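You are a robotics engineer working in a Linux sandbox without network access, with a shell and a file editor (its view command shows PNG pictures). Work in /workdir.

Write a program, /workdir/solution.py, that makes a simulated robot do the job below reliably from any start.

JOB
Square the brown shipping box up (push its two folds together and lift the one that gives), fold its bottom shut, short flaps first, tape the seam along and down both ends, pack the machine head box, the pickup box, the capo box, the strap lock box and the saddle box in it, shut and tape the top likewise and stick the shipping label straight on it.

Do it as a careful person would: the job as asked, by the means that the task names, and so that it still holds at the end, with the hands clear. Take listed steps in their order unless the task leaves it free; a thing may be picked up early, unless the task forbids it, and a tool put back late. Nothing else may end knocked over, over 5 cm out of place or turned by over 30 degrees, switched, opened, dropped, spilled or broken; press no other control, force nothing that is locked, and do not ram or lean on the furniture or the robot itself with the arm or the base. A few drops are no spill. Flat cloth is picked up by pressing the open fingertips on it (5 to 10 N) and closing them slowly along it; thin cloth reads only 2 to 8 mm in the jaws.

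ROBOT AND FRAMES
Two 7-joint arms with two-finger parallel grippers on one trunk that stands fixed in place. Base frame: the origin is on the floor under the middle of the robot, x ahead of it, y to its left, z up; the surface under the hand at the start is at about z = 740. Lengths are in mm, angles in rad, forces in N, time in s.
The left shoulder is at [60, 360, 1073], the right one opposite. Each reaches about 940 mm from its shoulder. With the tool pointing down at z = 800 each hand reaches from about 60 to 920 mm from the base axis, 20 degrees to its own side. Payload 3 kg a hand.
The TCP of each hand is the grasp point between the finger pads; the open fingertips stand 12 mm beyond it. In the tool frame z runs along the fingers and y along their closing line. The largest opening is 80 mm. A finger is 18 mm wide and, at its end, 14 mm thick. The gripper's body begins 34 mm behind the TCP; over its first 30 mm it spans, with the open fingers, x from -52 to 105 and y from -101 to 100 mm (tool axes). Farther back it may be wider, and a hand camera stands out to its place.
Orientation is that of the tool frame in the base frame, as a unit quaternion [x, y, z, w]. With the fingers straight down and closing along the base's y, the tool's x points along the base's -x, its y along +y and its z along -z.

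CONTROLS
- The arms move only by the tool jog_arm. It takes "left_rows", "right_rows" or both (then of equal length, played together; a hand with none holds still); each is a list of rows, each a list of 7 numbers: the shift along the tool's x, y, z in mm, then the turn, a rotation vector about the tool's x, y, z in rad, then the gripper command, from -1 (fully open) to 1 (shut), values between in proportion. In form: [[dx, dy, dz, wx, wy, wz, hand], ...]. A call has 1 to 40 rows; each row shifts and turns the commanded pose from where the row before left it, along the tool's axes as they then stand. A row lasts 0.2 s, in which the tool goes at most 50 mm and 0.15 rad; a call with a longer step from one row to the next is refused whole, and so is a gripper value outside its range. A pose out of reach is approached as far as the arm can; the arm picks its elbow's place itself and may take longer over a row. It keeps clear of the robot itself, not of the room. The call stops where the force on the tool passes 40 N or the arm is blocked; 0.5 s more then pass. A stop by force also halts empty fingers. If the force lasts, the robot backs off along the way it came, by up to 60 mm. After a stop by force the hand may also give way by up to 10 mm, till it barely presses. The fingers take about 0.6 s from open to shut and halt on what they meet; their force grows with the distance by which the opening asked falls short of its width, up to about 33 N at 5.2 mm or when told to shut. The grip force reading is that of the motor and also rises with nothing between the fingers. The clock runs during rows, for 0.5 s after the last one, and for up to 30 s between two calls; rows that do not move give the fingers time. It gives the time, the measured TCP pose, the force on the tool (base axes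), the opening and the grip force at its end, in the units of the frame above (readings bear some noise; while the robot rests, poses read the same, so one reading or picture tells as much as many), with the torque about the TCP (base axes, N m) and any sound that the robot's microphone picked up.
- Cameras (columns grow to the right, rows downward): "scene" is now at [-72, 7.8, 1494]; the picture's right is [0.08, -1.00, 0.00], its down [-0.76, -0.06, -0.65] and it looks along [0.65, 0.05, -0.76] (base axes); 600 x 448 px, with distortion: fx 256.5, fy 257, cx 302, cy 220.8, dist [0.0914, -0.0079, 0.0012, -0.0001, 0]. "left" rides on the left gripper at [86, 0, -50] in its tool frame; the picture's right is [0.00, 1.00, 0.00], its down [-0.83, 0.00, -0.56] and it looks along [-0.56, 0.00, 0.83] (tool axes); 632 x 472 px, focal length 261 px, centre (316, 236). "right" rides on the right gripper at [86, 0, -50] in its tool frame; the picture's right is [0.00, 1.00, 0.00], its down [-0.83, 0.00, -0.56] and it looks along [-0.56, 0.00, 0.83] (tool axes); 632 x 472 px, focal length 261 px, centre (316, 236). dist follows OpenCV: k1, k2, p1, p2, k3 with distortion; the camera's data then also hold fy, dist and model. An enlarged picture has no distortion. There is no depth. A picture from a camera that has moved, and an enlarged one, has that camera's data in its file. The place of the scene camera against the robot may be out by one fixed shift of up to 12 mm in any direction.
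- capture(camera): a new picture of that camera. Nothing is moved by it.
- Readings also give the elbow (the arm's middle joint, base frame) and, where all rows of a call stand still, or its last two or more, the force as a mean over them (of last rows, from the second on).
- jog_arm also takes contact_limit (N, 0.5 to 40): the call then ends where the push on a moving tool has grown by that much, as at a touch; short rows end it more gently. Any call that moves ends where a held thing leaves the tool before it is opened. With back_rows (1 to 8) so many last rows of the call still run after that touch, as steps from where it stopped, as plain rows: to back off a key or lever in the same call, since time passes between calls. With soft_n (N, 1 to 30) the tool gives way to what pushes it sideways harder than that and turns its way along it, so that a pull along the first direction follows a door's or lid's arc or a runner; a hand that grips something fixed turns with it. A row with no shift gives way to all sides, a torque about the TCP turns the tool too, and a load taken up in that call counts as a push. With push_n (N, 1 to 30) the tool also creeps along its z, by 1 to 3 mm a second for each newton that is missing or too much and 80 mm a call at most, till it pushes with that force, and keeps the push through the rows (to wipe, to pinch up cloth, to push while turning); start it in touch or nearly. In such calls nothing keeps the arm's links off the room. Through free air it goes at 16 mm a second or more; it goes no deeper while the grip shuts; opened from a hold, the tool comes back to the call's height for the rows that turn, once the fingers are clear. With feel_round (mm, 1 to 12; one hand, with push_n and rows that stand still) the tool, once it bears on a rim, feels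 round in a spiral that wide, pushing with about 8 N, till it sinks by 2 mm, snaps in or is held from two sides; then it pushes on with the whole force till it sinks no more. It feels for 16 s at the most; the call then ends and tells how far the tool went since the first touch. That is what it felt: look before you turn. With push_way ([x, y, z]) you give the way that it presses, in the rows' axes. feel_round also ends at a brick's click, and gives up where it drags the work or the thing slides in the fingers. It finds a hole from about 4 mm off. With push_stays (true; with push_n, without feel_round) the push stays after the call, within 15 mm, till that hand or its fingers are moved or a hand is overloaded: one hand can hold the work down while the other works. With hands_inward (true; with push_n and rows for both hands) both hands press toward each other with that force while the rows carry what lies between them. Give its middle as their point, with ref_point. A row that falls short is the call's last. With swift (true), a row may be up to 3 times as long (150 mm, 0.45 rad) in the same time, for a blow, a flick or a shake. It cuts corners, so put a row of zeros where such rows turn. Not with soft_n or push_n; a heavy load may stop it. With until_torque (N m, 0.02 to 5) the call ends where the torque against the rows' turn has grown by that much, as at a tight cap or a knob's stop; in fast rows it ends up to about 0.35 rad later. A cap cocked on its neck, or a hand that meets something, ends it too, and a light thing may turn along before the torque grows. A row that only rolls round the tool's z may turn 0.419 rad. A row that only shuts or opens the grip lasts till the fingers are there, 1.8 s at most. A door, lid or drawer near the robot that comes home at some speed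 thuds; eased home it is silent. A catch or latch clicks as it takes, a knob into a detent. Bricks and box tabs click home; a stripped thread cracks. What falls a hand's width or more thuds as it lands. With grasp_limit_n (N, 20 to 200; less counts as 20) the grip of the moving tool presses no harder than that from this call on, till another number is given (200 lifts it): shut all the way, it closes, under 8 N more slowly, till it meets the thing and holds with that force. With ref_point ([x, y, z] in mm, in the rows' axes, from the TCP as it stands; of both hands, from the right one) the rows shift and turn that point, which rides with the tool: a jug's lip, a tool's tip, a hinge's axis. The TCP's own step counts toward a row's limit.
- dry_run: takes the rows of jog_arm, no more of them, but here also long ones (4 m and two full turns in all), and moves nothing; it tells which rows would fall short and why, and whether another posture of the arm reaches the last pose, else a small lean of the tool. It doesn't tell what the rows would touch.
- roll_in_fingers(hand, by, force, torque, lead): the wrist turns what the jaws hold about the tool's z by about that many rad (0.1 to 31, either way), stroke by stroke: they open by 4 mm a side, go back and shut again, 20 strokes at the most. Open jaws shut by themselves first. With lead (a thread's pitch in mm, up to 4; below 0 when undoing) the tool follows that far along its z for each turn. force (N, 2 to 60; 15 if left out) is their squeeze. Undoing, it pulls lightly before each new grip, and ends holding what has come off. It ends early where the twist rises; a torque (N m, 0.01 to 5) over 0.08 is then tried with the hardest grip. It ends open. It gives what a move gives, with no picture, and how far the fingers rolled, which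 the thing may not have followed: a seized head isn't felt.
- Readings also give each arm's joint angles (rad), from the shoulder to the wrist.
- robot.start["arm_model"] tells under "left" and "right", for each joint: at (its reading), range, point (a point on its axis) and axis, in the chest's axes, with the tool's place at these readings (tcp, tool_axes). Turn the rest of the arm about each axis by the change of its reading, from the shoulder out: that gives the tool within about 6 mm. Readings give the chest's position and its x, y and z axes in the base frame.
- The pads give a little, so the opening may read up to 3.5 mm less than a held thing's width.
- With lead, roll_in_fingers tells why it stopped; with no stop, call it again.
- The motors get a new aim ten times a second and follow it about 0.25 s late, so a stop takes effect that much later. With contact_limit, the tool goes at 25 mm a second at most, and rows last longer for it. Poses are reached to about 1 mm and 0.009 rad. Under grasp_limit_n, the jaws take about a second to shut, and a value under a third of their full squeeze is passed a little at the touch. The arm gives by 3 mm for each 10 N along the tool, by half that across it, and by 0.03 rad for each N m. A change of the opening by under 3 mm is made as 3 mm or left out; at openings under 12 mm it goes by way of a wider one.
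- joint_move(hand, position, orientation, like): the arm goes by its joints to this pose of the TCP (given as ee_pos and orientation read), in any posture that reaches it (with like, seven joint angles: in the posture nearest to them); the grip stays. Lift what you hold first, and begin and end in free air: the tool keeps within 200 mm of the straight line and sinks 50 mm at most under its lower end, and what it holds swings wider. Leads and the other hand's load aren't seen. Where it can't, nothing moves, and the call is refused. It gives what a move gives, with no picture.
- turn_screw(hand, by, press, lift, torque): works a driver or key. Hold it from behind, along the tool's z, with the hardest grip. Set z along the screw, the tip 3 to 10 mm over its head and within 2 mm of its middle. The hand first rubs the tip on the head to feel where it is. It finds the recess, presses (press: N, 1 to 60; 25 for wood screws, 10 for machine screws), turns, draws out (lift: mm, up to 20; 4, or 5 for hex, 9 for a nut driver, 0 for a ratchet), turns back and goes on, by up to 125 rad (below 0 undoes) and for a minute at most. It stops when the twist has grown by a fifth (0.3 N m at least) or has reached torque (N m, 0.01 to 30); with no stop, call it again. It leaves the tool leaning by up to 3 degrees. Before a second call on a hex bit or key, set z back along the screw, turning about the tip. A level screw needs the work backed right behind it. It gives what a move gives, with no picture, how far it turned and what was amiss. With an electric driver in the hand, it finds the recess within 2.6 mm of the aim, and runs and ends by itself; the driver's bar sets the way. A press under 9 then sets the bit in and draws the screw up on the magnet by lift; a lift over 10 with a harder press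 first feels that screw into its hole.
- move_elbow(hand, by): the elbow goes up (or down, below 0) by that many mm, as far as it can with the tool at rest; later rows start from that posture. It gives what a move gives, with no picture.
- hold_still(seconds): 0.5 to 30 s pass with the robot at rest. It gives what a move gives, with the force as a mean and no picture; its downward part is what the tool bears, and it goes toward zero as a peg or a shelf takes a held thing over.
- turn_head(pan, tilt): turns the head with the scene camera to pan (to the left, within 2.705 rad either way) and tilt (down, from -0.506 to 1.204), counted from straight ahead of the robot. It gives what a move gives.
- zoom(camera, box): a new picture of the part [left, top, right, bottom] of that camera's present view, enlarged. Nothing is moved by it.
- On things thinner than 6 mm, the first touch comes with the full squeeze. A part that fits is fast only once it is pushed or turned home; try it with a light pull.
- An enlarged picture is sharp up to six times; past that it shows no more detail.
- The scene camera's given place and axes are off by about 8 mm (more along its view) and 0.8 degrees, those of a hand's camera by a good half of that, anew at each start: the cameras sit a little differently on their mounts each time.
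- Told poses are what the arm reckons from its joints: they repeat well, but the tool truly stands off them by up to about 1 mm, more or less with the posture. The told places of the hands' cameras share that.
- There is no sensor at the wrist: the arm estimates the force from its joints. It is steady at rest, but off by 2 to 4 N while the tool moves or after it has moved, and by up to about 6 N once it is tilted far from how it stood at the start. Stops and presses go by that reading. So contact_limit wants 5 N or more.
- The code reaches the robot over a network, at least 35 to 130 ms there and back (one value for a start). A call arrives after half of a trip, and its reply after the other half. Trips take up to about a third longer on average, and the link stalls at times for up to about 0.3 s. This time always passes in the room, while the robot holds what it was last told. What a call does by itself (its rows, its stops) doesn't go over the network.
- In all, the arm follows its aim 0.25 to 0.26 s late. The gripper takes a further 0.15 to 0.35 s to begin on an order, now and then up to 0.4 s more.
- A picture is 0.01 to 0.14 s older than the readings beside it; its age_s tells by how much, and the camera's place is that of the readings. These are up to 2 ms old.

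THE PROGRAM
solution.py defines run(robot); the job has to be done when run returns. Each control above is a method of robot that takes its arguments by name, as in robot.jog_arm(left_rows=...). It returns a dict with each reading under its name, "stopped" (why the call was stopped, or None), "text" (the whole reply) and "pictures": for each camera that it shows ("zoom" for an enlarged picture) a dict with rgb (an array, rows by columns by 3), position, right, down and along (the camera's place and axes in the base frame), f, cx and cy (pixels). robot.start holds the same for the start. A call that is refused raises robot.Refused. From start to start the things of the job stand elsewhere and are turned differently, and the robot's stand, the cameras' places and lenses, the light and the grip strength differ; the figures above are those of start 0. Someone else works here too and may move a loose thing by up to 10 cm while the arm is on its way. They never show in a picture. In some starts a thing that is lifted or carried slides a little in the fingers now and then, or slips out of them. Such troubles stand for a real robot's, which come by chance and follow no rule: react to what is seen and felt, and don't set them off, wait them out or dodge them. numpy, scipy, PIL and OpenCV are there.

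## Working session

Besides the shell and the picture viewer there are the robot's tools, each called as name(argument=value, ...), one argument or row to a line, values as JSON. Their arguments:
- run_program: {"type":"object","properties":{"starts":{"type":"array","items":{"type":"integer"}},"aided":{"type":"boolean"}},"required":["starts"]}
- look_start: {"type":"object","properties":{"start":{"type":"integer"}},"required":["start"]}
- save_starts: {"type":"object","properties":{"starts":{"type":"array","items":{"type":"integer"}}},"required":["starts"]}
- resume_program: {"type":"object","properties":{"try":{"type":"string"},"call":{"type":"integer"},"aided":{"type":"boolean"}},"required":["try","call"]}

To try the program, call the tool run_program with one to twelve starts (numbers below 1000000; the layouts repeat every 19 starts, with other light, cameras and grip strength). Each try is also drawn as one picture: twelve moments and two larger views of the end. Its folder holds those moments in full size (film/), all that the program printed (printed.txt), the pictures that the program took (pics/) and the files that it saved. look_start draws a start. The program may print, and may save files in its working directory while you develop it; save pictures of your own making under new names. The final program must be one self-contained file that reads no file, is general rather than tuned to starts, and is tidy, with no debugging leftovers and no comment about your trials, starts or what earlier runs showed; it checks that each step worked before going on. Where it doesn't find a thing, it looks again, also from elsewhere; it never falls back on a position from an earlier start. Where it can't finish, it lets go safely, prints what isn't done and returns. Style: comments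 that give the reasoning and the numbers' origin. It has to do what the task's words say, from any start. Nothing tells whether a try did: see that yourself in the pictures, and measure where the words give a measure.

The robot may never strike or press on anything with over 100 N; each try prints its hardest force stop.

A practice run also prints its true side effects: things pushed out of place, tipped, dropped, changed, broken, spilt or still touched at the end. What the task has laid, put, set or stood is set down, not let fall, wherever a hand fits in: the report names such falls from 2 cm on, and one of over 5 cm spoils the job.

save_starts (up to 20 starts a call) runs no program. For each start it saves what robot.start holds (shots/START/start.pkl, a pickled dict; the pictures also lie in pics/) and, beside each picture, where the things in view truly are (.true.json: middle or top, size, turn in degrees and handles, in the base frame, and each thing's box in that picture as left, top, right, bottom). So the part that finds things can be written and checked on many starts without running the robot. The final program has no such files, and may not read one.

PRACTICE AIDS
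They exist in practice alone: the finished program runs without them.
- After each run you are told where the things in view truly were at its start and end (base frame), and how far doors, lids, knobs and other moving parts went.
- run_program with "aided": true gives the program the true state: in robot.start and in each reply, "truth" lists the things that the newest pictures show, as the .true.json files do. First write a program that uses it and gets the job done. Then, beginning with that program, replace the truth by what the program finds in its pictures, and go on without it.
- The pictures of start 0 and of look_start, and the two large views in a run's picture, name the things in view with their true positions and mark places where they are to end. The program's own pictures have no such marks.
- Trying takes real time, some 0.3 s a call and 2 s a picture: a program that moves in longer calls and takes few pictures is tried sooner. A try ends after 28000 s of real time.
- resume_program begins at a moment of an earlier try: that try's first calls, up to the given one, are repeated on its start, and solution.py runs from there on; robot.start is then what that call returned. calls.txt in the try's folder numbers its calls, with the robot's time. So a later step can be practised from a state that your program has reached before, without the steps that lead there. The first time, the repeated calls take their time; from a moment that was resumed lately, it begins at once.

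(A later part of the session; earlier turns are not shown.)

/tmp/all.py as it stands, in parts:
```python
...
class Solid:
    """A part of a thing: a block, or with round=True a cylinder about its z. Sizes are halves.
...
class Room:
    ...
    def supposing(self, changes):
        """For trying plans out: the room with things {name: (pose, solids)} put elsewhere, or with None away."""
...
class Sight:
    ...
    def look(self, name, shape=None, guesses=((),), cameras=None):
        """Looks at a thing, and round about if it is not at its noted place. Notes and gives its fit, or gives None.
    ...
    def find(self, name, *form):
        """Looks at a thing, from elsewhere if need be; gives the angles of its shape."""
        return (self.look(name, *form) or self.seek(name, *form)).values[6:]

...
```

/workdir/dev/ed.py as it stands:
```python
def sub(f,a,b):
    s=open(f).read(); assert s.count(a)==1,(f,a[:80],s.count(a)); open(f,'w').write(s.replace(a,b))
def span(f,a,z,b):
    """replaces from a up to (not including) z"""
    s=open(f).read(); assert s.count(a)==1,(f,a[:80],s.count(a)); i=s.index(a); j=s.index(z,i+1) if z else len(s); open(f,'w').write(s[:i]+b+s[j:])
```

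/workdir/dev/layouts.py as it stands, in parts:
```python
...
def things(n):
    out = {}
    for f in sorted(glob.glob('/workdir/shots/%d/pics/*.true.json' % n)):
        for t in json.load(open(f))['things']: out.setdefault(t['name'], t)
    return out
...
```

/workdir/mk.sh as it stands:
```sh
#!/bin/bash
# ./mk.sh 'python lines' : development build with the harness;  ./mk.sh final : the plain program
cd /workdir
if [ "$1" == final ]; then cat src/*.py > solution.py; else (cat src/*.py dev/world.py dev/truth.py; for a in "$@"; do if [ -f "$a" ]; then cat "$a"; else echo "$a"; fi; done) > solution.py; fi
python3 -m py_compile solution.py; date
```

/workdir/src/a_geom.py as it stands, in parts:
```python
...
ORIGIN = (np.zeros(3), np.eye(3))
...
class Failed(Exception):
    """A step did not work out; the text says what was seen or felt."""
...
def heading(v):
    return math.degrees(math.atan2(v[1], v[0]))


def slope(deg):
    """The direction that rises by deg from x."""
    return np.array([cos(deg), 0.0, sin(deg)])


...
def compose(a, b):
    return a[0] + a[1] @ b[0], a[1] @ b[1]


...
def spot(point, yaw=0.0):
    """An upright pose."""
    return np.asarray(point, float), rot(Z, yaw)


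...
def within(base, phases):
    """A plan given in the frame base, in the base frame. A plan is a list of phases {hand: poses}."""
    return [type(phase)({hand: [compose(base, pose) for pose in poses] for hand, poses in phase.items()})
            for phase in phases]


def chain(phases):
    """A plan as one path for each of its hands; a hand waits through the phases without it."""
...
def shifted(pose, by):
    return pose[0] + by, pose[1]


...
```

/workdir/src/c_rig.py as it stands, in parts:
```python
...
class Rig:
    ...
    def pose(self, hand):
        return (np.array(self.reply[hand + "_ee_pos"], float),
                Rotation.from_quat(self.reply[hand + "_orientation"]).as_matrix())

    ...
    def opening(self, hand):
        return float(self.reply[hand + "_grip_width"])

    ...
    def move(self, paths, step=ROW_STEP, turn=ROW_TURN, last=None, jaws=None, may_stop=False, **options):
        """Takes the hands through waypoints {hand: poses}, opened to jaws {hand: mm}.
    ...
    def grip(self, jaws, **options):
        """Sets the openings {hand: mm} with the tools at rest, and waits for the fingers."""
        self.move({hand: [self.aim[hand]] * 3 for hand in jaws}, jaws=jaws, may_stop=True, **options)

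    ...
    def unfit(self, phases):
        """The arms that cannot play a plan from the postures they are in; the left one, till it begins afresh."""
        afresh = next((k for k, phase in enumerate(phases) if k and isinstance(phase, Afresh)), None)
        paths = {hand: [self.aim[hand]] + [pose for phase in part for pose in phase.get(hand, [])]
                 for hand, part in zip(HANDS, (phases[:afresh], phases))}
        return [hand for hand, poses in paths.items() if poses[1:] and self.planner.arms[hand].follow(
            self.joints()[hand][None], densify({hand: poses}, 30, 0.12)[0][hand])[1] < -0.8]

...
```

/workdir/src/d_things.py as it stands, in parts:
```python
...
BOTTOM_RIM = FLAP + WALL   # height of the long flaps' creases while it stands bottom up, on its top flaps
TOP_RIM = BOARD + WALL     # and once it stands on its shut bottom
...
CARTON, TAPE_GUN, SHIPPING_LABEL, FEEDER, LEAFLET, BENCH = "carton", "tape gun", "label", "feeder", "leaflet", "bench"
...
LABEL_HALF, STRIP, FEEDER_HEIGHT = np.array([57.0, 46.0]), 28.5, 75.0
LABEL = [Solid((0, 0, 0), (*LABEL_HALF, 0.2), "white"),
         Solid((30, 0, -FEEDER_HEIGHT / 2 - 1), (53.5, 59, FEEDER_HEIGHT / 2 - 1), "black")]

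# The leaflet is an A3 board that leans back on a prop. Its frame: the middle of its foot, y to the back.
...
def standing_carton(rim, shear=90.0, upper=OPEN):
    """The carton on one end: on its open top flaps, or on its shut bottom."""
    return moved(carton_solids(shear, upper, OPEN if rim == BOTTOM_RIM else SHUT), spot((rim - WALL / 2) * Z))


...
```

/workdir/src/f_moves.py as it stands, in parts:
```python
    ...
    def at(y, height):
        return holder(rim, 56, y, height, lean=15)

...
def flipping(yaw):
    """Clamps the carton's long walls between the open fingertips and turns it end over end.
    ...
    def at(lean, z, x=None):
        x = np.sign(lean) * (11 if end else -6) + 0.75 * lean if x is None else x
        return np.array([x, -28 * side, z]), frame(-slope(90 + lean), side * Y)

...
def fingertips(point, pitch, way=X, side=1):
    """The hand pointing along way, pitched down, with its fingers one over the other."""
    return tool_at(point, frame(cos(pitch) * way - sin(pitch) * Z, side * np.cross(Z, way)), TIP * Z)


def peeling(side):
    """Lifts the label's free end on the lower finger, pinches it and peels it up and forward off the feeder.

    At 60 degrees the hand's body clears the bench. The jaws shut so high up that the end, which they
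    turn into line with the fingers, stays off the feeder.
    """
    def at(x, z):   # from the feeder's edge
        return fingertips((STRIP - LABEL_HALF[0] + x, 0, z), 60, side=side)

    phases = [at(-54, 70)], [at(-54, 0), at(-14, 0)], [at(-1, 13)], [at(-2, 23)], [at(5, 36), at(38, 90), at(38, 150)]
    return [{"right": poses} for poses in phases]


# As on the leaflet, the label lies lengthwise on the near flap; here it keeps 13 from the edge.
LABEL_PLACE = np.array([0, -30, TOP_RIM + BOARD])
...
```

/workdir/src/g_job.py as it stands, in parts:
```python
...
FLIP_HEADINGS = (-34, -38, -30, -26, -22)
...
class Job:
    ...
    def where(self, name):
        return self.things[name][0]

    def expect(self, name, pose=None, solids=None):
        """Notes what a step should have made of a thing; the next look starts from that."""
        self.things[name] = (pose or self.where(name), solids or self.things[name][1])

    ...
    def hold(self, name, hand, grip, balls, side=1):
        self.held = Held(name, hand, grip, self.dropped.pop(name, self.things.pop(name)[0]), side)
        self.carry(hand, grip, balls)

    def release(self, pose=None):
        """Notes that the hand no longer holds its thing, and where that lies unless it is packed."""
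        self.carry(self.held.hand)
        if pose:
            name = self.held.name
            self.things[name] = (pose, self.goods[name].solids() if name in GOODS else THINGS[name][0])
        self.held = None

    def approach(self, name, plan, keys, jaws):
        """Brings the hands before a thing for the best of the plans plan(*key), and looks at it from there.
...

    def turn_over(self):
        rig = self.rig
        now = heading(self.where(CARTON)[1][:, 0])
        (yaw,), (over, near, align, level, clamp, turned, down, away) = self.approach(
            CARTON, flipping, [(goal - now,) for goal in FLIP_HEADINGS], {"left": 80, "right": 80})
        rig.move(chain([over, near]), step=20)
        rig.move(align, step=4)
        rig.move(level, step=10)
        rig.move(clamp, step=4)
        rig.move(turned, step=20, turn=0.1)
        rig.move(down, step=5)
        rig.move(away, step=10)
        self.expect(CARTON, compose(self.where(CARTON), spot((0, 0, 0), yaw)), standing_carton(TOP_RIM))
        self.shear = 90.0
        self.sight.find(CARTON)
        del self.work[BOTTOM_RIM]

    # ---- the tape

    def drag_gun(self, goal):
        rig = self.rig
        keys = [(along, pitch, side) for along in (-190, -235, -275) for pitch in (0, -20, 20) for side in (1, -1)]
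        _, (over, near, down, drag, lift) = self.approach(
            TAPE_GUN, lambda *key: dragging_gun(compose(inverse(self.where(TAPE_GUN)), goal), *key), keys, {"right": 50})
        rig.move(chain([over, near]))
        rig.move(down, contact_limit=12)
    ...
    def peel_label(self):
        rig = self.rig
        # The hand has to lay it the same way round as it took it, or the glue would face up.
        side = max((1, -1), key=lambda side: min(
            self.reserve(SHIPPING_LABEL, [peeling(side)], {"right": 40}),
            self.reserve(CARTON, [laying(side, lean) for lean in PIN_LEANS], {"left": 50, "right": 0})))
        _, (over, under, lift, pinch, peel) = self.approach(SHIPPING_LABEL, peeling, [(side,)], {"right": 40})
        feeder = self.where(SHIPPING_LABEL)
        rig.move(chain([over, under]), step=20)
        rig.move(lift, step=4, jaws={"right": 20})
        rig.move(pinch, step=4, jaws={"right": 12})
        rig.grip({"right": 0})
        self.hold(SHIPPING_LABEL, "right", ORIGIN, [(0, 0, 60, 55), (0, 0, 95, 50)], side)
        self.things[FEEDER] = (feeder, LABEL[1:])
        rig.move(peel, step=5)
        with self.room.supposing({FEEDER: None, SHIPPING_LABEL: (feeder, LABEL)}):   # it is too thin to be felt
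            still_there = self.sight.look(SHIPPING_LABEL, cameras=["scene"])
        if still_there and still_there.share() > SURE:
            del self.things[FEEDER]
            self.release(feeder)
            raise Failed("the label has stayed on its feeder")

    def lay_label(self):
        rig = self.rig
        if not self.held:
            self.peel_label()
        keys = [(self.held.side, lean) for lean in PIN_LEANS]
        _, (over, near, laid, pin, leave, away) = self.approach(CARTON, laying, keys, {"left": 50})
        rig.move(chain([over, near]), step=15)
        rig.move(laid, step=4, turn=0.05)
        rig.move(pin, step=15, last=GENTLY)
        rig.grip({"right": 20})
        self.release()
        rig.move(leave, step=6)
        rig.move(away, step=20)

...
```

```bash
cd /workdir && cat src/e_sight.py
```

```text
# ---------------------------------------------------------------- seeing
# A thing is found roughly by its colours; then its model's outline is drawn onto the edges in the pictures.

# Each colour as log(red / blue), log(green / the two) and log brightness, less those of the bench's mat.
# That takes out each camera's cast and exposure. Brightness counts little, because of shadows.
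COLOURS = {"mat": [(0, 0, -0.2)], "brown": [(0.87, 0.03, -0.3)], "orange": [(1.48, 0.15, -0.1)],
           "yellow": [(1.48, 0.36, 0), (1.04, 0.22, -0.6)], "red": [(1.4, -0.44, -0.3), (1.1, -0.4, -1.0)],
           "green": [(0.16, 0.34, -0.7)], "blue": [(-0.48, 0, -0.7)], "purple": [(0.09, -0.36, -0.3), (0, -0.27, -1.0)],
           "white": [(0.38, 0, 0.45)], "grey": [(0.4, -0.02, -0.4)], "black": [(0.17, -0.03, -1.1), (0.24, -0.02, -0.5)]}
COLOUR_WEIGHTS = np.float32([16, 32, 4])

# How far a thing may be off in x, y, z (mm) and about them (degrees): on the bench, and between the pads.
ON_BENCH, IN_HAND = (15, 15, 0, 0, 0, 6), (6, 0, 6, 0, 6, 0)
CAMERA_ERRORS = {"scene": (11, 11, 14, 0.8, 0.8, 0.8), **{hand: (4, 4, 6, 0.5, 0.5, 0.5) for hand in HANDS}}
# By how much, in mm, a camera's picture may still be off once its error is known.
CAMERA_PLAY = {"scene": 2.5, **dict.fromkeys(HANDS, 0.8)}
# The share of a thing's outline that has to be found, and that at which the search for it ends.
SEEN, SURE = 0.5, 0.8
STRAY = 120.0   # how far someone else may have moved a thing, with a margin


def camera_pose(picture):
    axes = np.column_stack([picture["right"], picture["down"], picture["along"]])
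    return np.array(picture["position"], float), Rotation.from_matrix(axes).as_matrix()


def nudged(pose, by):
    return compose(pose, (by[:3], Rotation.from_rotvec(by[3:6], degrees=True).as_matrix()))


def tints(rgb):
    red, green, blue = np.moveaxis(np.log(rgb + 8.0), -1, 0)
    return np.stack([red - blue, green - (red + blue) / 2, (red + green + blue) / 3], axis=-1)


class Unknown:
    """Values that a fit varies, with what is expected of them; a spread of 0 holds one fixed."""

    def __init__(self, values, spreads):
        self.expected, self.spreads = np.array(values, float), np.array(spreads, float)
        self.values = self.expected.copy()


class Model(Unknown):
    """A thing in a fit: how far it is off a pose, and the angles that its shape is made from."""

    def __init__(self, name, pose, shape, angles=(), free=ON_BENCH):
        super().__init__([0] * 6 + [*angles], [*free] + [15] * len(angles))
        self.name, self.start, self.shape = name, pose, shape
        self.shown = self.matched = 0.0   # how much of its outline should show, and how much was found there

    def pose(self):
        return nudged(self.start, self.values)

    def solids(self):
        return self.shape(*self.values[6:])

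    def share(self):
        return self.matched / (self.shown + 20)


class View:
    """A picture without distortion, with its colours told apart and the arms' balls at that moment."""

    def __init__(self, camera, picture, error, mat, balls):
        self.camera, self.told, self.error, self.balls = camera, camera_pose(picture), error, balls
        self.f, self.centre = picture["f"], np.array([picture["cx"], picture["cy"]]) - 0.5
        self.rgb = cv2.GaussianBlur(picture["rgb"].astype(np.float32), (0, 0), 0.8)
        self.size = np.array(self.rgb.shape[1::-1])
        found = (tints(self.rgb) - mat).astype(np.float32)
        like = [sum(np.exp(-np.sqrt((found - tint) ** 2 @ COLOUR_WEIGHTS ** 2)) for tint in np.float32(shades))
                for shades in COLOURS.values()]
        self.maps = dict(zip(COLOURS, np.uint8(like / np.sum(like, axis=0) * 255 + 0.5)))

    def pose(self):
        return nudged(self.told, self.error.values)

    def pixels(self, points):
        points = local(self.pose(), points)
        return self.centre + self.f * points[..., :2] / np.maximum(points[..., 2:], 1e-3)

    def map(self, colour):
        """How surely each pixel has one of the colours named."""
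        return sum(self.maps[word].astype(np.float32) for word in colour.split()) / 255

    @staticmethod
    def read(image, pixels):
        return cv2.remap(image, pixels.astype(np.float32), None, cv2.INTER_LINEAR)

    def shows(self, points):
        """Whether points are in the picture and not behind an arm."""
        eye, axes = self.pose()
        depth = np.linalg.norm(points - eye, axis=1, keepdims=True)
        pixels, centres, radii = self.pixels(points), self.balls[:, :3] - eye, self.balls[:, 3]
        along = (points - eye) / depth @ centres.T
        nearest = np.clip(along, 0, depth - 10)
        return (np.all((pixels > 6) & (pixels < self.size - 7), axis=1) & ((points - eye) @ axes[:, 2] > 20)
                & np.all(nearest * (nearest - 2 * along) + (centres ** 2).sum(axis=1) > radii ** 2, axis=1))

    def outline(self, solids, others, spacing):
        """Points at which the solids should show against another colour.

        For each: its part, its place in that, its pixel, the outward normal, the mm of a pixel, the edge's direction.
        """
        parts = [(k, *solid.edges(spacing)) for k, solid in enumerate(solids) if not solid.vague]
        part = np.concatenate([[k] * len(own) for k, own, _ in parts]).astype(int)
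        own = np.vstack([own / solids[k].half for k, own, _ in parts])
        points = np.vstack([place(solids[k].pose, own) for k, own, _ in parts])
        along = np.vstack([along @ solids[k].pose[1].T for k, _, along in parts])
        eye, axes = self.pose()
        depth = np.linalg.norm(points - eye, axis=1)
        rays = (points - eye) / depth[:, None]
        across = np.cross(rays, along)
        sine = np.linalg.norm(across, axis=1)
        across /= sine[:, None] + 1e-9
        pixels, scale = self.pixels(points), (points - eye) @ axes[:, 2] / self.f
        # Just inside the edge the part itself has to be met first, and for a few pixels outside nothing like it.
        everything = solids + others
        words = [set((solid.colour or "").split()) for solid in everything]
        alike = np.array([[bool(a & b) for b in words] + [False] for a in words[:len(solids)]])
        sides, usable = np.zeros(len(part)), self.shows(points) & (sine > 0.35)
        for side in (-1, 1):
            good = usable.copy()
            for offset in (-0.3, 0.3, 1 + 3 * scale):
                ways = rays + side * (offset / depth)[:, None] * across
                reach = np.array([solid.hits(eye, ways) for solid in everything] + [np.full(len(part), 9e3)])
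                first = reach.argmin(axis=0)
                good &= (first == part if np.all(offset < 0)
                         else ~alike[part, first] & (reach.min(axis=0) > depth - 3 - 2 * offset))
            sides[good] = side
        run = self.pixels(points + along) - pixels
        normals = run[:, ::-1] * [1, -1] / (np.linalg.norm(run, axis=1, keepdims=True) + 1e-9)
        normals *= np.sign(((self.pixels(points + sides[:, None] * across) - pixels) * normals).sum(1))[:, None]
        return [values[sides != 0] for values in (part, own, pixels, normals, scale, along @ axes)]

    def steps_along(self, colour, pixels, normals, reach):
        """Where, within reach pixels along the normals, the colour ends: the offsets, and whether it clearly does."""
        offsets = np.arange(-math.ceil(reach.max()) - 5, math.ceil(reach.max()) + 6)
        lines = pixels[:, None] + offsets[:, None] * normals[:, None]
        sums = np.cumsum(self.read(self.map(colour), lines), axis=1)
        drop = (2 * sums[:, 4:-4] - sums[:, :-8] - sums[:, 8:]) / 4
        offsets = offsets[4:-4] + 0.5
        drop *= np.all((lines > 0) & (lines < self.size - 1), axis=2)[:, 8:] * (np.abs(offsets) <= reach[:, None] + 1)
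        best = (drop * (1 - 0.3 * np.abs(offsets) / (reach[:, None] + 1))).argmax(axis=1)
        found = offsets[best]
        # The edge itself lies where the colours of its two sides are mixed half and half.
        for _ in range(2):
            line = self.read(self.rgb, pixels[:, None] + (found[:, None] + steps(-3, 3, 0.5))[..., None] * normals[:, None])
            rise = np.diff(line, axis=1)
            rise = np.maximum((rise * (line[:, -1] - line[:, 0])[:, None]).sum(axis=2), 1e-3) ** 2
            found = found + rise @ steps(-2.75, 2.75, 0.5) / rise.sum(axis=1)
        return found, drop[np.arange(len(best)), best] > 0.4


def fit(views, models, things, reaches, cameras=()):
    """Draws the models onto the edges in the views, seeking them within less and less mm.

    The cameras' errors given are varied too.
    """
    unknowns = [(u, i) for u in (*models, *cameras) for i in np.flatnonzero(u.spreads)]
    for reach in reaches:
        placed = {name: moved(solids, pose) for name, (pose, solids) in things.items()}
        placed.update({model.name: moved(model.solids(), model.pose()) for model in models})
        rows, first = [], 0
        for m, model in enumerate(models):
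            solids = placed[model.name]
            others = [s for name, parts in placed.items() if name != model.name for s in parts if s.colour]
            spacing = np.clip(np.ptp(corners(ORIGIN, solids), axis=0).max() / 25, 6, 30)
            for v, view in enumerate(views):
                part, own, pixels, normals, scale, along = view.outline(solids, others, spacing)
                for colour in {solids[k].colour for k in part}:
                    k = np.array([solids[k].colour == colour for k in part])
                    off, clear = view.steps_along(colour, pixels[k], normals[k], np.clip(reach / scale[k], 3, 60))
                    # Each edge found puts its point on a plane through the camera.
                    planes = np.cross(np.insert(pixels[k] + off[:, None] * normals[k] - view.centre, 2, view.f, axis=1), along[k])
                    planes /= np.linalg.norm(planes, axis=1, keepdims=True)
                    rows.append(np.column_stack([[[m, v, spacing]] * k.sum(), first + part[k], clear, scale[k], own[k], planes]))
            first += len(solids)
        rows = np.vstack(rows + [np.zeros((0, 12))])
        m, v, _, part, clear = rows[:, :5].T.astype(int)

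        def misses():
            parts = [compose(model.pose(), (s.pose[0], s.pose[1] * s.half)) for model in models for s in model.solids()]
            (p, R), (eye, axes) = ([np.array(x)[k] for x in zip(*poses)]
                                   for poses, k in ((parts, part), ([view.pose() for view in views], v)))
            return np.einsum("na,nab,nb->n", p + np.einsum("nab,nb->na", R, rows[:, 6:9]) - eye, axes, rows[:, 9:])

        miss, slopes = misses(), []
        for u, i in unknowns:   # in units of the spreads
            u.values[i] += 0.01 * u.spreads[i]
            slopes.append((misses() - miss) / 0.01)
            u.values[i] -= 0.01 * u.spreads[i]
        slopes, change = np.array(slopes).T, np.zeros(len(unknowns))
        off = np.array([(u.values[i] - u.expected[i]) / u.spreads[i] for u, i in unknowns])
        # An edge is good to half a pixel and half a mm, and errs alike over some 40 mm.
        error = np.hypot(0.5, 0.5 * rows[:, 5])
        for tolerance in (reach, reach / 2, *[reach / 4] * 5):
            weights = clear * rows[:, 2] / 40 / error ** 2 / (1 + (miss + slopes @ change) ** 2 / (tolerance ** 2 + error ** 2)) ** 2
            change = -np.linalg.solve(slopes.T * weights @ slopes + np.eye(len(off)), slopes.T @ (weights * miss) + off)
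        for (u, i), by in zip(unknowns, change):
            u.values[i] += by * u.spreads[i]
    good = rows[:, 2] * clear * (np.abs(miss + slopes @ change) < 3 * error)
    for k, model in enumerate(models):
        model.shown, model.matched = rows[m == k, 2].sum(), good[m == k].sum()


def likely_poses(views, solids, points, yaws, others=()):
    """The upright poses at those points in which the solids best fill their colours, three that lie apart.

    What the other solids cover in the pictures does not count, and a second colour only close to the first.
    """
    scores = np.zeros((len(yaws), len(points)))
    for view in views:
        free = np.ones(view.rgb.shape[:2], np.float32)
        for solid in others:
            hull = np.clip(view.pixels(solid.corners), -3000, 3000).astype(np.int32)
            cv2.fillConvexPoly(free, cv2.convexHull(hull), 0)
        near = np.ones([1 + 2 * int(15 * view.f / np.linalg.norm(points.mean(axis=0) - view.told[0]))] * 2)
        for solid in solids:
            first = view.map(solid.colour.split()[0])
            image = np.minimum(view.map(solid.colour), cv2.dilate(cv2.blur(first, (3, 3)), near))
            image = cv2.GaussianBlur(free * (0.3 * first + 0.7 * image), (0, 0), 1.5)
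            # Points over its broadest face, the upper one if it lies flat.
            own = grid(np.zeros(3), *((0.95, 0.22) if solid.half.max() > 200 else (0.85, 0.43 if len(solids) < 6 else 0.85)))
            own = own / np.maximum(np.linalg.norm(own, axis=1, keepdims=True) * solid.round / 0.85, 1) + Z
            own = place(solid.pose, np.roll(own, (2 if solid.round else np.argmin(solid.half)) + 1, axis=1) * solid.half)
            for other in solids:   # not those that lie under a part of another colour
                own = own[(other.gaps(own + 0.7 * Z) > 0.7) | (other.colour == solid.colour)]
            for k, yaw in enumerate(yaws):
                scores[k] += view.read(image, view.pixels(points[:, None] + own @ rot(Z, yaw).T)).mean(axis=1)
    poses = []
    for _ in range(3):
        k, i = np.unravel_index(scores.argmax(), scores.shape)
        poses.append(spot(points[i], yaws[k]))
        scores[np.ix_(np.abs(wrap(yaws - yaws[k])) < 25, np.linalg.norm(points - points[i], axis=1) < 30)] = -1
    return poses


def viewing(hand, mount, point, yaw, distance, tilt):
    """The hand's camera looking at a point from a distance, tilted from straight down towards a heading."""
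    camera = rot(Z, yaw) @ rot(Y, 34 - tilt) @ frame(-Z, -X) @ mount[1]   # it looks 34 degrees off the fingers
    return [{hand: [compose((point - distance * camera[:, 2], camera), inverse(mount))]}]


class Sight:
    """Finds the things and keeps the room's record of them true. The head is never turned."""

    def __init__(self, rig):
        self.rig, self.things = rig, rig.room.things
        self.lenses = rig.robot.start["pictures"]
        self.mounts = {hand: compose(inverse(rig.pose(hand)), camera_pose(self.lenses[hand])) for hand in HANDS}
        self.errors = {camera: Unknown([0] * 6, spreads) for camera, spreads in CAMERA_ERRORS.items()}
        self.mats = {}

    def picture(self, camera, points):
        """A camera's picture, enlarged to hold the points; None if they are not in its view."""
        lens = self.lenses[camera]
        pose = camera_pose(lens) if camera == "scene" else compose(self.rig.pose(camera), self.mounts[camera])
        points = local(nudged(pose, self.errors[camera].values), points)
        rays = points[points[:, 2] > 10, :2] / points[points[:, 2] > 10, 2:]
        if camera == "scene":
            rays = rays * (1 + lens["dist"][0] * (rays ** 2).sum(axis=1, keepdims=True))
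        size = np.array(lens["rgb"].shape[1::-1], float)
        pixels = rays * lens["f"] + [lens["cx"], lens["cy"]]
        if np.all((pixels > 0) & (pixels < size), axis=1).sum() < 0.2 * len(points):
            return None
        low, high = np.clip(pixels, 0, size).min(axis=0), np.clip(pixels, 0, size).max(axis=0)
        half = size / 2 * np.clip(((high - low) / size).max() * 1.15 + 0.04, 1 / 6, 1)
        middle = np.clip((low + high) / 2, half, size - half)
        box = [int(v) for v in (*(middle - half), *(middle + half))]
        return self.rig.robot.zoom(camera=camera, box=box)["pictures"]["zoom"]

    def views(self, points, cameras=None):
        """The views of those cameras that have the points before them."""
        found = []
        for camera in cameras or self.mats:
            picture = self.picture(camera, points)
            if picture is None:
                continue
            if camera not in self.mats:   # a camera's first picture is a wide one, with the mat as its bluest part
                tint = tints(cv2.blur(picture["rgb"].astype(np.float32), (5, 5))).reshape(-1, 3)
                bluest = np.median(tint[tint[:, 0] <= np.percentile(tint[:, 0], 15)], axis=0)
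                self.mats[camera] = np.median(tint[np.abs(tint - bluest)[:, :2].max(axis=1) < 0.07], axis=0)
            balls = []
            for hand, q in self.rig.joints().items():
                centres, radii, link = self.rig.planner.arms[hand].balls(q[None], loaded=False)
                balls.append(np.column_stack([centres[0], radii])[(link == 8) | (hand != camera)])
            found.append(View(camera, picture, self.errors[camera], self.mats[camera], np.vstack(balls)))
        return found

    def round_about(self, name, cameras=None):
        """Views of a thing's noted place and of all that it may have been moved to."""
        return self.views(np.vstack([corners(*self.things[name]) + 90 * way for way in (X, -X, Y, -Y)]), cameras)

    def over_bench(self, cameras=None):
        return self.views(self.on_mat(), cameras)

    def on_mat(self):
        points = grid(np.zeros(3), MAT_HALF[1], 10)
        return place(self.things[BENCH][0], points[np.abs(points[:, 0]) < MAT_HALF[0]])

    def sweep(self, views, name, points):
        """A thing's likely poses with its middle over one of the points."""
        (_, R), solids = self.things[name]
        hull = corners(ORIGIN, solids)
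        centred = spot(-np.array([*hull.mean(axis=0)[:2], hull[:, 2].min()]))
        others = [solid for other, (pose, parts) in self.things.items() if other != name
                  for solid in moved(parts, pose) if solid.colour not in (None, "mat")]
        yaws = heading(R[:, 0]) + steps(-THINGS[name][1], THINGS[name][1], 7.5)
        own = [solid for solid in moved(solids, centred) if solid.colour]
        return [compose(pose, centred) for pose in likely_poses(views, own, points, yaws, others)]

    def fit(self, views, model, reaches):
        """Fits one model, with each view given its camera's play."""
        for view in views:
            view.error = Unknown(view.error.values, [CAMERA_PLAY[view.camera]] * 3 + [0] * 3)
        fit(views, [model], self.things, reaches, [view.error for view in views])
        for view in views:
            view.error = self.errors[view.camera]

    def look(self, name, shape=None, guesses=((),), cameras=None):
        """Looks at a thing, and round about if it is not at its noted place. Notes and gives its fit, or gives None.

        With a shape, the angles that this is made from are measured too, starting from each of the guesses.
        """
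        pose, solids = self.things[name]
        views, hull, models = self.round_about(name, cameras), corners(pose, solids), []
        reach = np.clip(np.ptp(hull, axis=0).max() / 12, 16, 32)

        def attempt(pose, angles):
            if not any(model.share() > SURE for model in models):
                models.append(Model(name, pose, shape or (lambda: solids), angles))
                self.fit(views, models[-1], (reach, reach / 2, 5, 3))

        for angles in guesses:
            attempt(pose, angles)
        best = max(models, key=Model.share)
        if best.share() < SURE:
            for other in self.sweep(views, name, grid(np.array([*hull.mean(axis=0)[:2], hull[:, 2].min()]), STRAY, 8)):
                attempt(other, guesses[0])
            # A thing only counts as moved on a clear sight of it: an arm may just hide its noted place.
            best = max([best] + [model for model in models if model.share() > best.share() + 0.1
                                 and model.share() > 0.6 and model.matched > 150], key=Model.share)
        if best.share() > SEEN:
            best.views, self.things[name] = views, (best.pose(), best.solids())
            return best
        return None

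    def scan(self, name, cameras, *form):
        """Looks at the places on the whole bench that are most like a thing; gives its fit or None."""
        noted, found = self.things[name], []
        for pose in self.sweep(self.over_bench(cameras), name, self.on_mat()):
            if not any(model.share() > SURE or apart(pose, model.pose())[0] < 60 for model in found):
                self.things[name] = (pose, noted[1])
                found += filter(None, [self.look(name, *form, cameras=cameras)])
        best = max(found, key=Model.share, default=None)
        self.things[name] = (best.pose(), best.solids()) if best else noted
        return best

    def face(self, hand, point, yaw):
        """Brings a hand's camera high over a point, looking a little towards a heading."""
        self.rig.ready({(turn, tilt): viewing(hand, self.mounts[hand], point, yaw + turn, 350, tilt)
                        for tilt in (25, 35, 15) for turn in (0, 20, -20, 40, -40)}, {})

    def seek(self, name, *form):
        """Searches for a thing with the head, the arms out of its way, and then with each hand from above."""
        self.rig.park()
        found = self.scan(name, ["scene"], *form)
        for hand, y in zip(HANDS, (250, -150)):
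            if not found:
                self.face(hand, np.array([620, y, TABLE + 60]), 0)
                found = self.scan(name, [hand], *form)
        if not found:
            raise Failed(f"the {name} is not to be seen")
        return found

    def find(self, name, *form):
        """Looks at a thing, from elsewhere if need be; gives the angles of its shape."""
        return (self.look(name, *form) or self.seek(name, *form)).values[6:]

    def look_round(self):
        """Brings the record of the loose things up to date, as far as the head sees them; tells whether one has been moved."""
        before = {name: pose for name, (pose, _) in self.things.items() if name in THINGS and name != CARTON}
        for name in before:
            self.look(name, cameras=["scene"])
        return any(apart(pose, self.things[name][0])[0] > 20 for name, pose in before.items())

    def held(self, name, hand, solids, grip):
        """The hand's pose in the frame of the thing it holds, which may have slid or turned between the pads."""
        tool, own = self.rig.pose(hand), moved(solids, inverse(grip))
        model = Model(name, tool, lambda: own, free=IN_HAND)
        self.fit(self.views(corners(tool, own)), model, (16, 8, 5, 3))
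        return compose(grip, compose(inverse(model.pose()), tool)) if model.share() > SEEN else grip

    def survey(self):
        """Finds the bench and all things on it, and works out how each camera truly sits.

        The cameras' told places would be 25 mm off at the bench. Seen by each hand from two sides,
        the flat carton ties all of them to the arms, to about 1 mm.
        """
        rig = self.rig
        rig.park()
        self.things.clear()
        self.things[BENCH] = (spot((700, 40, TABLE)), MAT)
        views = self.over_bench(["scene"])
        pose = likely_poses(views, MAT[:1], grid(self.things[BENCH][0][0], 240), steps(-24, 24, 3))[0]
        models = [Model(BENCH, pose, lambda: MAT, free=(50, 50, 0, 0, 0, 6))]
        fit(views, models, self.things, (120, 60, 30, 12, 6), [self.errors["scene"]])
        if models[0].share() < SEEN:
            raise Failed("the bench is not to be seen")
        self.things[BENCH] = (models[0].pose(), MAT)
        rig.room.bound(models[0].pose(), MAT_HALF)
        for name, (solids, _) in THINGS.items():
            self.things[name] = (spot(-TABLE * Z, -90), solids)   # out of the way until it is found
            models.append(self.seek(name))
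            views += models[-1].views
        folds = place(self.things[CARTON][0], [[30, 0, 0], [370, 0, 0]])
        for hand, point, side in zip(HANDS, folds, (-1, 1)):
            for yaw in (90 * side, -90 * side):
                self.face(hand, point, yaw)
                views += self.over_bench([hand])
        rig.park()
        fit(views, models[1:2], self.things, (35, 20, 10), self.errors.values())
        for model in models:
            fit(views[:1], [model], self.things, (25, 12))
        fit(views, models, self.things, (8, 4, 3), self.errors.values())
        self.things.update({model.name: (model.pose(), model.solids()) for model in models})
        rig.room.bound(models[0].pose(), MAT_HALF)
        for model in models[1:]:
            if model.share() < SEEN:
                self.find(model.name)
```

```bash
cd /workdir && grep -H "move(peel" runs/0[5-9]*/trace.txt | grep -E "w0.[02]$" | cut -c1-140; cp -r src old/src_096; PYTHONPATH=dev python3 - <<'E'
from ed import *
sub('src/d_things.py', '''LABEL = [Solid((0, 0, 0), (*LABEL_HALF, 0.2), "white"),
         Solid((30, 0, -FEEDER_HEIGHT / 2 - 1), (53.5, 59, FEEDER_HEIGHT / 2 - 1), "black")]
''', '''LABEL, LOOSE_LABEL = ([Solid((0, 0, 0), (*LABEL_HALF, 0.2), "white"),
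                       Solid((30, 0, -FEEDER_HEIGHT / 2 - 1), (53.5, 59, FEEDER_HEIGHT / 2 - 1), "black", vague=loose)]
                      for loose in (False, True))   # once touched, it may have slid along the feeder
''')
span('src/f_moves.py', 'def peeling(side):', '# As on the leaflet, the label', '''PEELING_JAWS = (40, 24, 12, 0)


def peeling(side):
    """Lifts the label's free end on the lower finger, pinches it and peels it up and forward off the feeder.

    At 60 degrees the hand's body clears the bench. The finger meets the end 13 from its tip and then follows
    the end's arc, for a push would only shove the label back. The jaws shut in stages, with that finger
    staying on the arc, and at last 5 above it: the glue may have lifted more of the label than its end.
    """
    def under(angle, jaws, up=0.0):
        end = (STRIP - LABEL_HALF[0]) * X - STRIP * slope(-angle) + up * Z
        return fingertips(end + 13 * slope(-60) + jaws / 2 * slope(30), 60, side=side)

    wide, half, narrow, shut = PEELING_JAWS
    before, pinched = shifted(under(0, wide), -50 * X), under(60, shut, 5)
    phases = ([shifted(before, 70 * Z)], [before, shifted(before, 42 * X)],
              [under(angle, wide) for angle in (0, 0, 12, 25)], [under(45, half)], [under(60, narrow)], [pinched],
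              [shifted(pinched, x * X + z * Z) for x, z in ((13, 18), (46, 72), (46, 132))])
    return [{"right": poses} for poses in phases]


''')
span('src/g_job.py', '        _, (over, under, lift, pinch, peel) =', '    def lay_label', '''        _, (over, near, *pinch, peel) = self.approach(SHIPPING_LABEL, peeling, [(side,)], {"right": PEELING_JAWS[0]})
        feeder = self.where(SHIPPING_LABEL)
        self.expect(SHIPPING_LABEL, solids=LOOSE_LABEL)
        rig.move(chain([over, near]), step=20)
        for phase, jaws in zip(pinch, PEELING_JAWS):
            rig.move(phase, step=3, jaws={"right": jaws})
        rig.grip({"right": 0})
        self.hold(SHIPPING_LABEL, "right", ORIGIN, [(0, 0, 60, 55), (0, 0, 95, 50)], side)
        rig.move(peel, step=5)
        # In the jaws it reads 0.2 to 0.5. Without that it may still hang by its glue, so the feeder is looked at.
        self.things[SHIPPING_LABEL] = (feeder, LOOSE_LABEL)
        if rig.opening("right") < 0.15 and self.sight.look(SHIPPING_LABEL):
            self.release()
            raise Failed("the label has stayed on its feeder")
        self.things[FEEDER] = (self.things.pop(SHIPPING_LABEL)[0], LABEL[1:])

''')
span('src/g_job.py', '    def turn_over(self):', '    # ---- the tape', '''    def turn_over(self):
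        rig = self.rig
        now = heading(self.where(CARTON)[1][:, 0])
        (yaw,), (over, near, align, *_) = self.approach(
            CARTON, flipping, [(goal - now,) for goal in FLIP_HEADINGS], {"left": 80, "right": 80})
        rig.move(chain([over, near]), step=20)
        rig.move(align, step=4)
        # As it swings into line it also slides along its seam; clamped off its middle, it would drag on the bench.
        self.expect(CARTON, compose(self.where(CARTON), spot((0, 0, 0), yaw)))
        seen = self.sight.look(CARTON)
        level, clamp, turned, down, away = phases = within(self.where(CARTON), flipping(0))[3:]
        if not seen or rig.unfit(phases):
            raise Failed("the carton has not swung into line between the hands")
        rig.move(level, step=10)
        rig.move(clamp, step=4)
        rig.move(turned, step=20, turn=0.1)
        rig.move(down, step=5)
        rig.move(away, step=10)
        self.expect(CARTON, solids=standing_carton(TOP_RIM))
        self.shear = 90.0
        self.sight.find(CARTON)
        del self.work[BOTTOM_RIM]

''')
E
sed -n 1,200p dev/fake.py | grep -n -i "label\|turn_over\|flip\|grip_width" | cut -c1-220
```

```text
runs/086_start58/trace.txt:  1199 #696 move(peel, step=5)                 r F[3.3 0.5 2. ] d[-0.4  1.1  0. ] w0.0
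runs/092_start60/trace.txt:   849 #560 move(peel, step=5)                 r F[-1.   2.5 -0.7] d[ 0.7  0.3 -0.7] T-0.20 w0.2
runs/092_start74/trace.txt:   943 #585 move(peel, step=5)                 r F[-2.6 -1.6 -0.2] d[ 0.2 -0.1  0.1] T0.02 w0.0
runs/093_start62/trace.txt:  1056 #635 move(peel, step=5)                 r F[-0.2  2.6  5.5] d[0. 0. 0.] T-0.01 w0.0
runs/093_start63/trace.txt:   966 #596 move(peel, step=5)                 r F[ 2.7 -1.3 -1. ] d[ 0.5  0.  -0.7] T0.28 w0.2
runs/096_start62/trace.txt:   934 #586 move(peel, step=5)                 r F[ 2.8  1.8 -2.1] d[ 0.3  0.2 -0.3] T0.15 w0.0
15:            p, R = s.arms[h].pose(s.q[h]); r.update({h + '_ee_pos': p, h + '_orientation': Rotation.from_matrix(R).as_quat(), h + '_contact_force': np.zeros(3), h + '_grip_width': s.w[h], h + '_joint angles': s.q[h]})
```

```bash
cd /workdir && PYTHONPATH=dev python3 - <<'E'
from ed import *
span('src/g_job.py', '        rig.move(peel, step=5)\n', '    def lay_label', '''        self.things[FEEDER] = (feeder, LABEL[1:])
        rig.move(peel, step=5)
        if rig.opening("right") < 0.15:   # between the pads it reads 0.2 or more, but it may also hang by its glue
            with self.room.supposing({FEEDER: None, SHIPPING_LABEL: (feeder, LOOSE_LABEL)}):
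                still_there = self.sight.look(SHIPPING_LABEL)
            if still_there:
                self.release()
                del self.things[FEEDER]
                self.things[SHIPPING_LABEL] = (still_there.pose(), LOOSE_LABEL)
                raise Failed("the label has stayed on its feeder")

''')
E
./mk.sh && timeout 550 python3 dev/fake.py 5,16 2>&1 | tail -8; ./mk.sh 'FROM=((96,62),16)' 'PEEK[0]=False'
```

```text
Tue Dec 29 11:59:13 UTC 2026
L5 [1 W(491,69,-43)n10:-0.1 W(491,69,-43)n6:0.2 W(515,45,-42)n3:0.5 W(515,45,-46)n1:0.5 1.5#6 <gun [ 26. -28.] 0>] [9 1.5#1 0.4#5] [10 1.5#6 <pick r -> 500,-330> 1.5#2] [11 -0.2#5] [12 0.3#28 <stra l -> 520,380>] [16  FAILED the label has stayed on its feeder] clock 711 cpu 111 [('make_room>work_place>reserve_at', 65)]
L16 [1 W(611,69,-56)n10:-0.1 W(587,69,-53)n4:0.1 W(611,45,-56)n12:0.3 W(587,45,-53)n1:0.2 <gun [ 17. -34.] 0>] [3 0.9#12] [6 0.3#0 0.3#0] [9 0.5#4] [10 -0.1#2] [11 0.7#100 1.1#1 <capo l -> 540,380> -0.2#5] [14 0.2#0] [16  FAILED the label has stayed on its feeder] clock 694 cpu 165 [('make_room>work_place>reserve_at', 110)]
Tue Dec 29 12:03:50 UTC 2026
```

```bash
cd /workdir && grep -n "s.w\[" dev/fake.py | cut -c1-260; grep -n "def look\|look *=" dev/fake.py | cut -c1-260
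```

```text
15:            p, R = s.arms[h].pose(s.q[h]); r.update({h + '_ee_pos': p, h + '_orientation': Rotation.from_matrix(R).as_quat(), h + '_contact_force': np.zeros(3), h + '_grip_width': s.w[h], h + '_joint angles': s.q[h]})
22:                s.aim[h] = compose(s.aim[h], (np.array(row[:3]), Rotation.from_rotvec(row[3:6]).as_matrix())); poses.append(s.aim[h]); s.w[h] = max((1 - row[6]) * 40, s.inhand[h])
23:                if s.w[h] > s.inhand[h]: s.inhand[h] = 0
41:Sight.survey = lambda s: (fill_room(s.rig.room, s.rig.robot.n), s.rig.park()); Sight.look = _look; Sight.held = lambda s, name, hand, solids, grip: grip
```

resume_program(
  try="runs/096_start62",
  call=572,
  aided=true,
)

```text
start 62: the program ran to its end; ended at 1012 s after 79 calls; force stops 0; side effects: none; picture: runs/098_start62/film.png
truly, at the start (base frame, mm): machine head box middle [466.0, 447.0, 759.0], turned 77.0 degrees; brown shipping box inside top [503.0, 169.0, 829.0], turned -111.0 degrees; pickup box middle [367.0, 376.0, 758.0], turned -101.0 degrees; capo box middle [723.0, 410.0, 754.0], turned -135.0 degrees; strap lock box middle [612.0, 436.0, 755.0], turned -180.0 degrees; saddle box middle [782.0, 246.0, 752.0], turned 165.0 degrees; shipping label middle [750.0, -374.0, 815.0], turned -52.0 degrees; brown shipping box back wall middle [484.0, -7.0, 752.0], turned to 178.0 degrees (shut 90.0, open 0.0); brown shipping box back top flap middle [572.0, -40.0, 752.0], turned to 0.0 degrees (shut 90.0, open 0.0); brown shipping box back bottom flap middle [396.0, 26.0, 752.0], turned to 0.0 degrees (shut 90.0, open 0.0); red tape gun middle [602.0, -175.0, 769.0], turned -2.0 degrees; brown shipping box left bottom flap middle [470.0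, 213.0, 749.0], turned to 0.0 degrees (shut 90.0, open 0.0); brown shipping box front top flap middle [633.0, 120.0, 742.0], turned to 0.0 degrees (shut 90.0, open 0.0); brown shipping box left wall middle [555.0, 181.0, 749.0], turned to 2.0 degrees (shut 90.0, open 0.0); brown shipping box front bottom flap middle [456.0, 187.0, 742.0], turned to 0.0 degrees (shut 90.0, open 0.0); brown shipping box left top flap middle [640.0, 149.0, 749.0], turned to 0.0 degrees (shut 90.0, open 0.0)
truly, at the end (base frame, mm): brown shipping box middle [456.0, -21.0, 792.0], turned 135.0 degrees; machine head box middle [467.0, 116.0, 766.0], turned 45.0 degrees; brown shipping box inside top [518.0, 40.0, 748.0], turned 135.0 degrees; pickup box middle [596.0, -2.0, 765.0], turned -135.0 degrees; capo box middle [508.0, 34.0, 757.0], turned 44.0 degrees; strap lock box middle [509.0, 32.0, 786.0], turned 44.0 degrees; saddle box middle [510.0, 33.0, 814.0], turned -136.0 degrees; shipping label middle [501.0, 21.0, 845.0], turned 45.0 degrees
truly, parts that move: brown shipping box back wall turns from 90 (shut) to 0 (open) degrees: 178 at the start, 82.9 to 178 on the way, 90.1 at the end; brown shipping box back top flap turns from 90 (shut) to 0 (open) degrees: 0 at the start, 0 to 90.3 on the way, 90.2 at the end; brown shipping box back bottom flap turns from 90 (shut) to 0 (open) degrees: 0 at the start, -9.6 to 90.3 on the way, 90 at the end; brown shipping box left bottom flap turns from 90 (shut) to 0 (open) degrees: 0 at the start, 0 to 90.5 on the way, 89.7 at the end; brown shipping box front top flap turns from 90 (shut) to 0 (open) degrees: 0 at the start, -0.1 to 90.3 on the way, 90.2 at the end; brown shipping box left wall turns from 90 (shut) to 0 (open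) degrees: 2 at the start, 2 to 97.2 on the way, 89.9 at the end; brown shipping box front bottom flap turns from 90 (shut) to 0 (open) degrees: 0 at the start, -0.1 to 90.3 on the way, 90 at the end; brown shipping box left top flap turns from 90 (shut) to 0 (open) degrees: 0 at the start, -0.5 to 90 on the way, 89.9 at the end
```

```bash
cd /workdir && sed -i "s/h + '_grip_width': s.w\[h\]/h + '_grip_width': s.w[h] or 0.4/" dev/fake.py; cut -c1-200 runs/098_start62/trace.txt | sed 's/  */ /g' | head -30; grep -c . runs/098_start62/trace.txt; grep -E "look|NOTE" runs/098_start62/trace.txt | tail -3 | cut -c1-200; ./mk.sh 'FROM=((96,73),7)' 'UNTIL=8'
```

```text
resumed at clock 906.3 saved 908.3
== step 16 at call 572, clock 908, real 0: lay the label on it
 plan (-1,) 1.5
 912 #577 key = self.ready({key: within(befo r F[ 1.4 0.9 -0.2] d[0.2 0.1 0.6] T0.15 w39.9
 look #580 label slr share 0.86 of 3324 moved [-0.9 -0.4] -1.5 ERR [ 0.8 -0.9] -0.4 3s
 915 #581 move(chain([over, near]), step=20) r F[ 1.1 1.3 -0.4] d[ 0.1 -0.2 -0.3] T-0.03 w39.9
 917 #582 move(phase, step=3, jaws={"right": r F[0. 2. 0.3] d[-0. 0. 0.2] T0.14 w40.2
 918 #583 move(phase, step=3, jaws={"right": r F[2.5 0.8 0.5] d[ 0.1 -0.2 -0.6] T0.17 w24.1
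 920 #584 move(phase, step=3, jaws={"right": r F[2.1 1.1 0.6] d[-0.2 -0.2 -0.3] T0.18 w12.2
 921 #585 move(phase, step=3, jaws={"right": r F[2.2 2.5 4.1] d[-0.2 0.4 0.7] T-0.12 w0.3
 922 #586 grip({"right": 0}) r F[2.1 1.9 4.7] d[-0.2 0.4 0.8] T0.13 w0.3
 929 #587 move(peel, step=5) r F[1.8 1.4 0. ] d[ 0.2 0.1 -0.5] T0.13 w0.3
 plan (-1, 45) 0.4
 941 #593 key = self.ready({key: within(befo l F[ 1.4 -0.2 -0.7] d[-0.3 -0.3 0.3] T0.08 w49.7
 look #596 carton slr share 0.74 of 1935 moved [ 1. -0.5] 0.5 ERR [-1.2 -0.4] -0.5 BOX [453.0, -17.0, 792.0] y134.0 t90 btf:90.3 fbf:90 ftf:90.2 ltf:90 lw:89.9 rbf:89.7 rtf:90 rw:89.9 5s
 946 #597 move(chain([over, near]), step=15) l F[0.7 0.1 0.5] d[ 0.2 -0.1 0.2] T0.25 w49.7 | r F[ 1.6 -0.8 2.3] d[-0.1 0.1 0.3] T0.13 w0.3
 951 #598 move(laid, step=4, turn=0.05) r F[-0.7 1.8 1.6] d[ 0.4 -0.1 -0.2] T0.09 w0.3
 955 #599 move(pin, step=15, last=GENTLY) l F[1.1 0.3 8.5] d[-0. -0.3 2.3] T0.44 w49.7
 956 #600 grip({"right": 20}) l F[1.4 0. 8. ] d[ 0.1 -0.6 2.3] T0.44 w49.7 | r F[0.6 0.3 1.7] d[ 0.3 -0.3 0.1] T0.10 w20.3
 960 #601 move(leave, step=6) l F[1.4 0. 8.1] d[ 0.1 -0.6 2.3] T0.46 w49.7 | r F[ 0.1 -0.2 1.1] d[-0.1 0. -0.6] T0.15 w20.3
 962 #602 move(away, step=20) l F[ 1.6 -0.1 1.9] d[ 0.1 -0.1 1.2] T0.39 w49.7
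== step 17 at call 602, clock 962, real 127: press the label down
 plan (1,) 1.5
 973 #609 key = self.ready({key: within(befo r F[ 1.2 -1.3 -0.5] d[ 0.5 -0.2 0.1] T0.30 w40.2
 look #612 carton slr share 0.89 of 2015 moved [ 3.8 -1. ] 0.4 ERR [-1.6 -0. ] 0.1 BOX [456.0, -21.0, 792.0] y135.0 t90 bbf:90 btf:90.2 fbf:90 ftf:90.2 ltf:89.9 rtf:89.9 rw:89.9 3s
 976 #613 move(above) r F[1.6 2. 1.9] d[-0.6 0.4 0.4] T0.20 w40.2
 977 #614 move(down, step=GENTLY) r F[1.4 0.6 1.3] d[-0.2 -0.6 -0.1] T0.21 w40.2
 978 #615 press("right", -Z, 8, 14) r F[1.3 0.3 1.3] d[-0.2 -0.4 0.5] T0.23 w40.2
 979 #616 press("right", -Z, 8, 14) r F[1.2 0.3 1.9] d[-0.1 -0.2 -0.2] T0.18 w40.2
 980 #617 press("right", -Z, 8, 14) r F[1. 0.5 1.8] d[-0.2 -0.4 0.3] T0.13 w40.2
60
   look #596 carton slr share 0.74 of 1935 moved [ 1.  -0.5] 0.5  ERR [-1.2 -0.4] -0.5 BOX [453.0, -17.0, 792.0] y134.0 t90 btf:90.3 fbf:90 ftf:90.2 ltf:90 lw:89.9 rbf:89.7 rtf:90 rw:89.9 5s
   look #612 carton slr share 0.89 of 2015 moved [ 3.8 -1. ] 0.4  ERR [-1.6 -0. ] 0.1 BOX [456.0, -21.0, 792.0] y135.0 t90 bbf:90 btf:90.2 fbf:90 ftf:90.2 ltf:89.9 rtf:89.9 rw:89.9 3s
   look #650 label slr share 0.93 of 1572 moved [2.  2.5] -0.1  ERR [-1.3  1.2] -179.8  2s
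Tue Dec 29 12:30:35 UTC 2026
```

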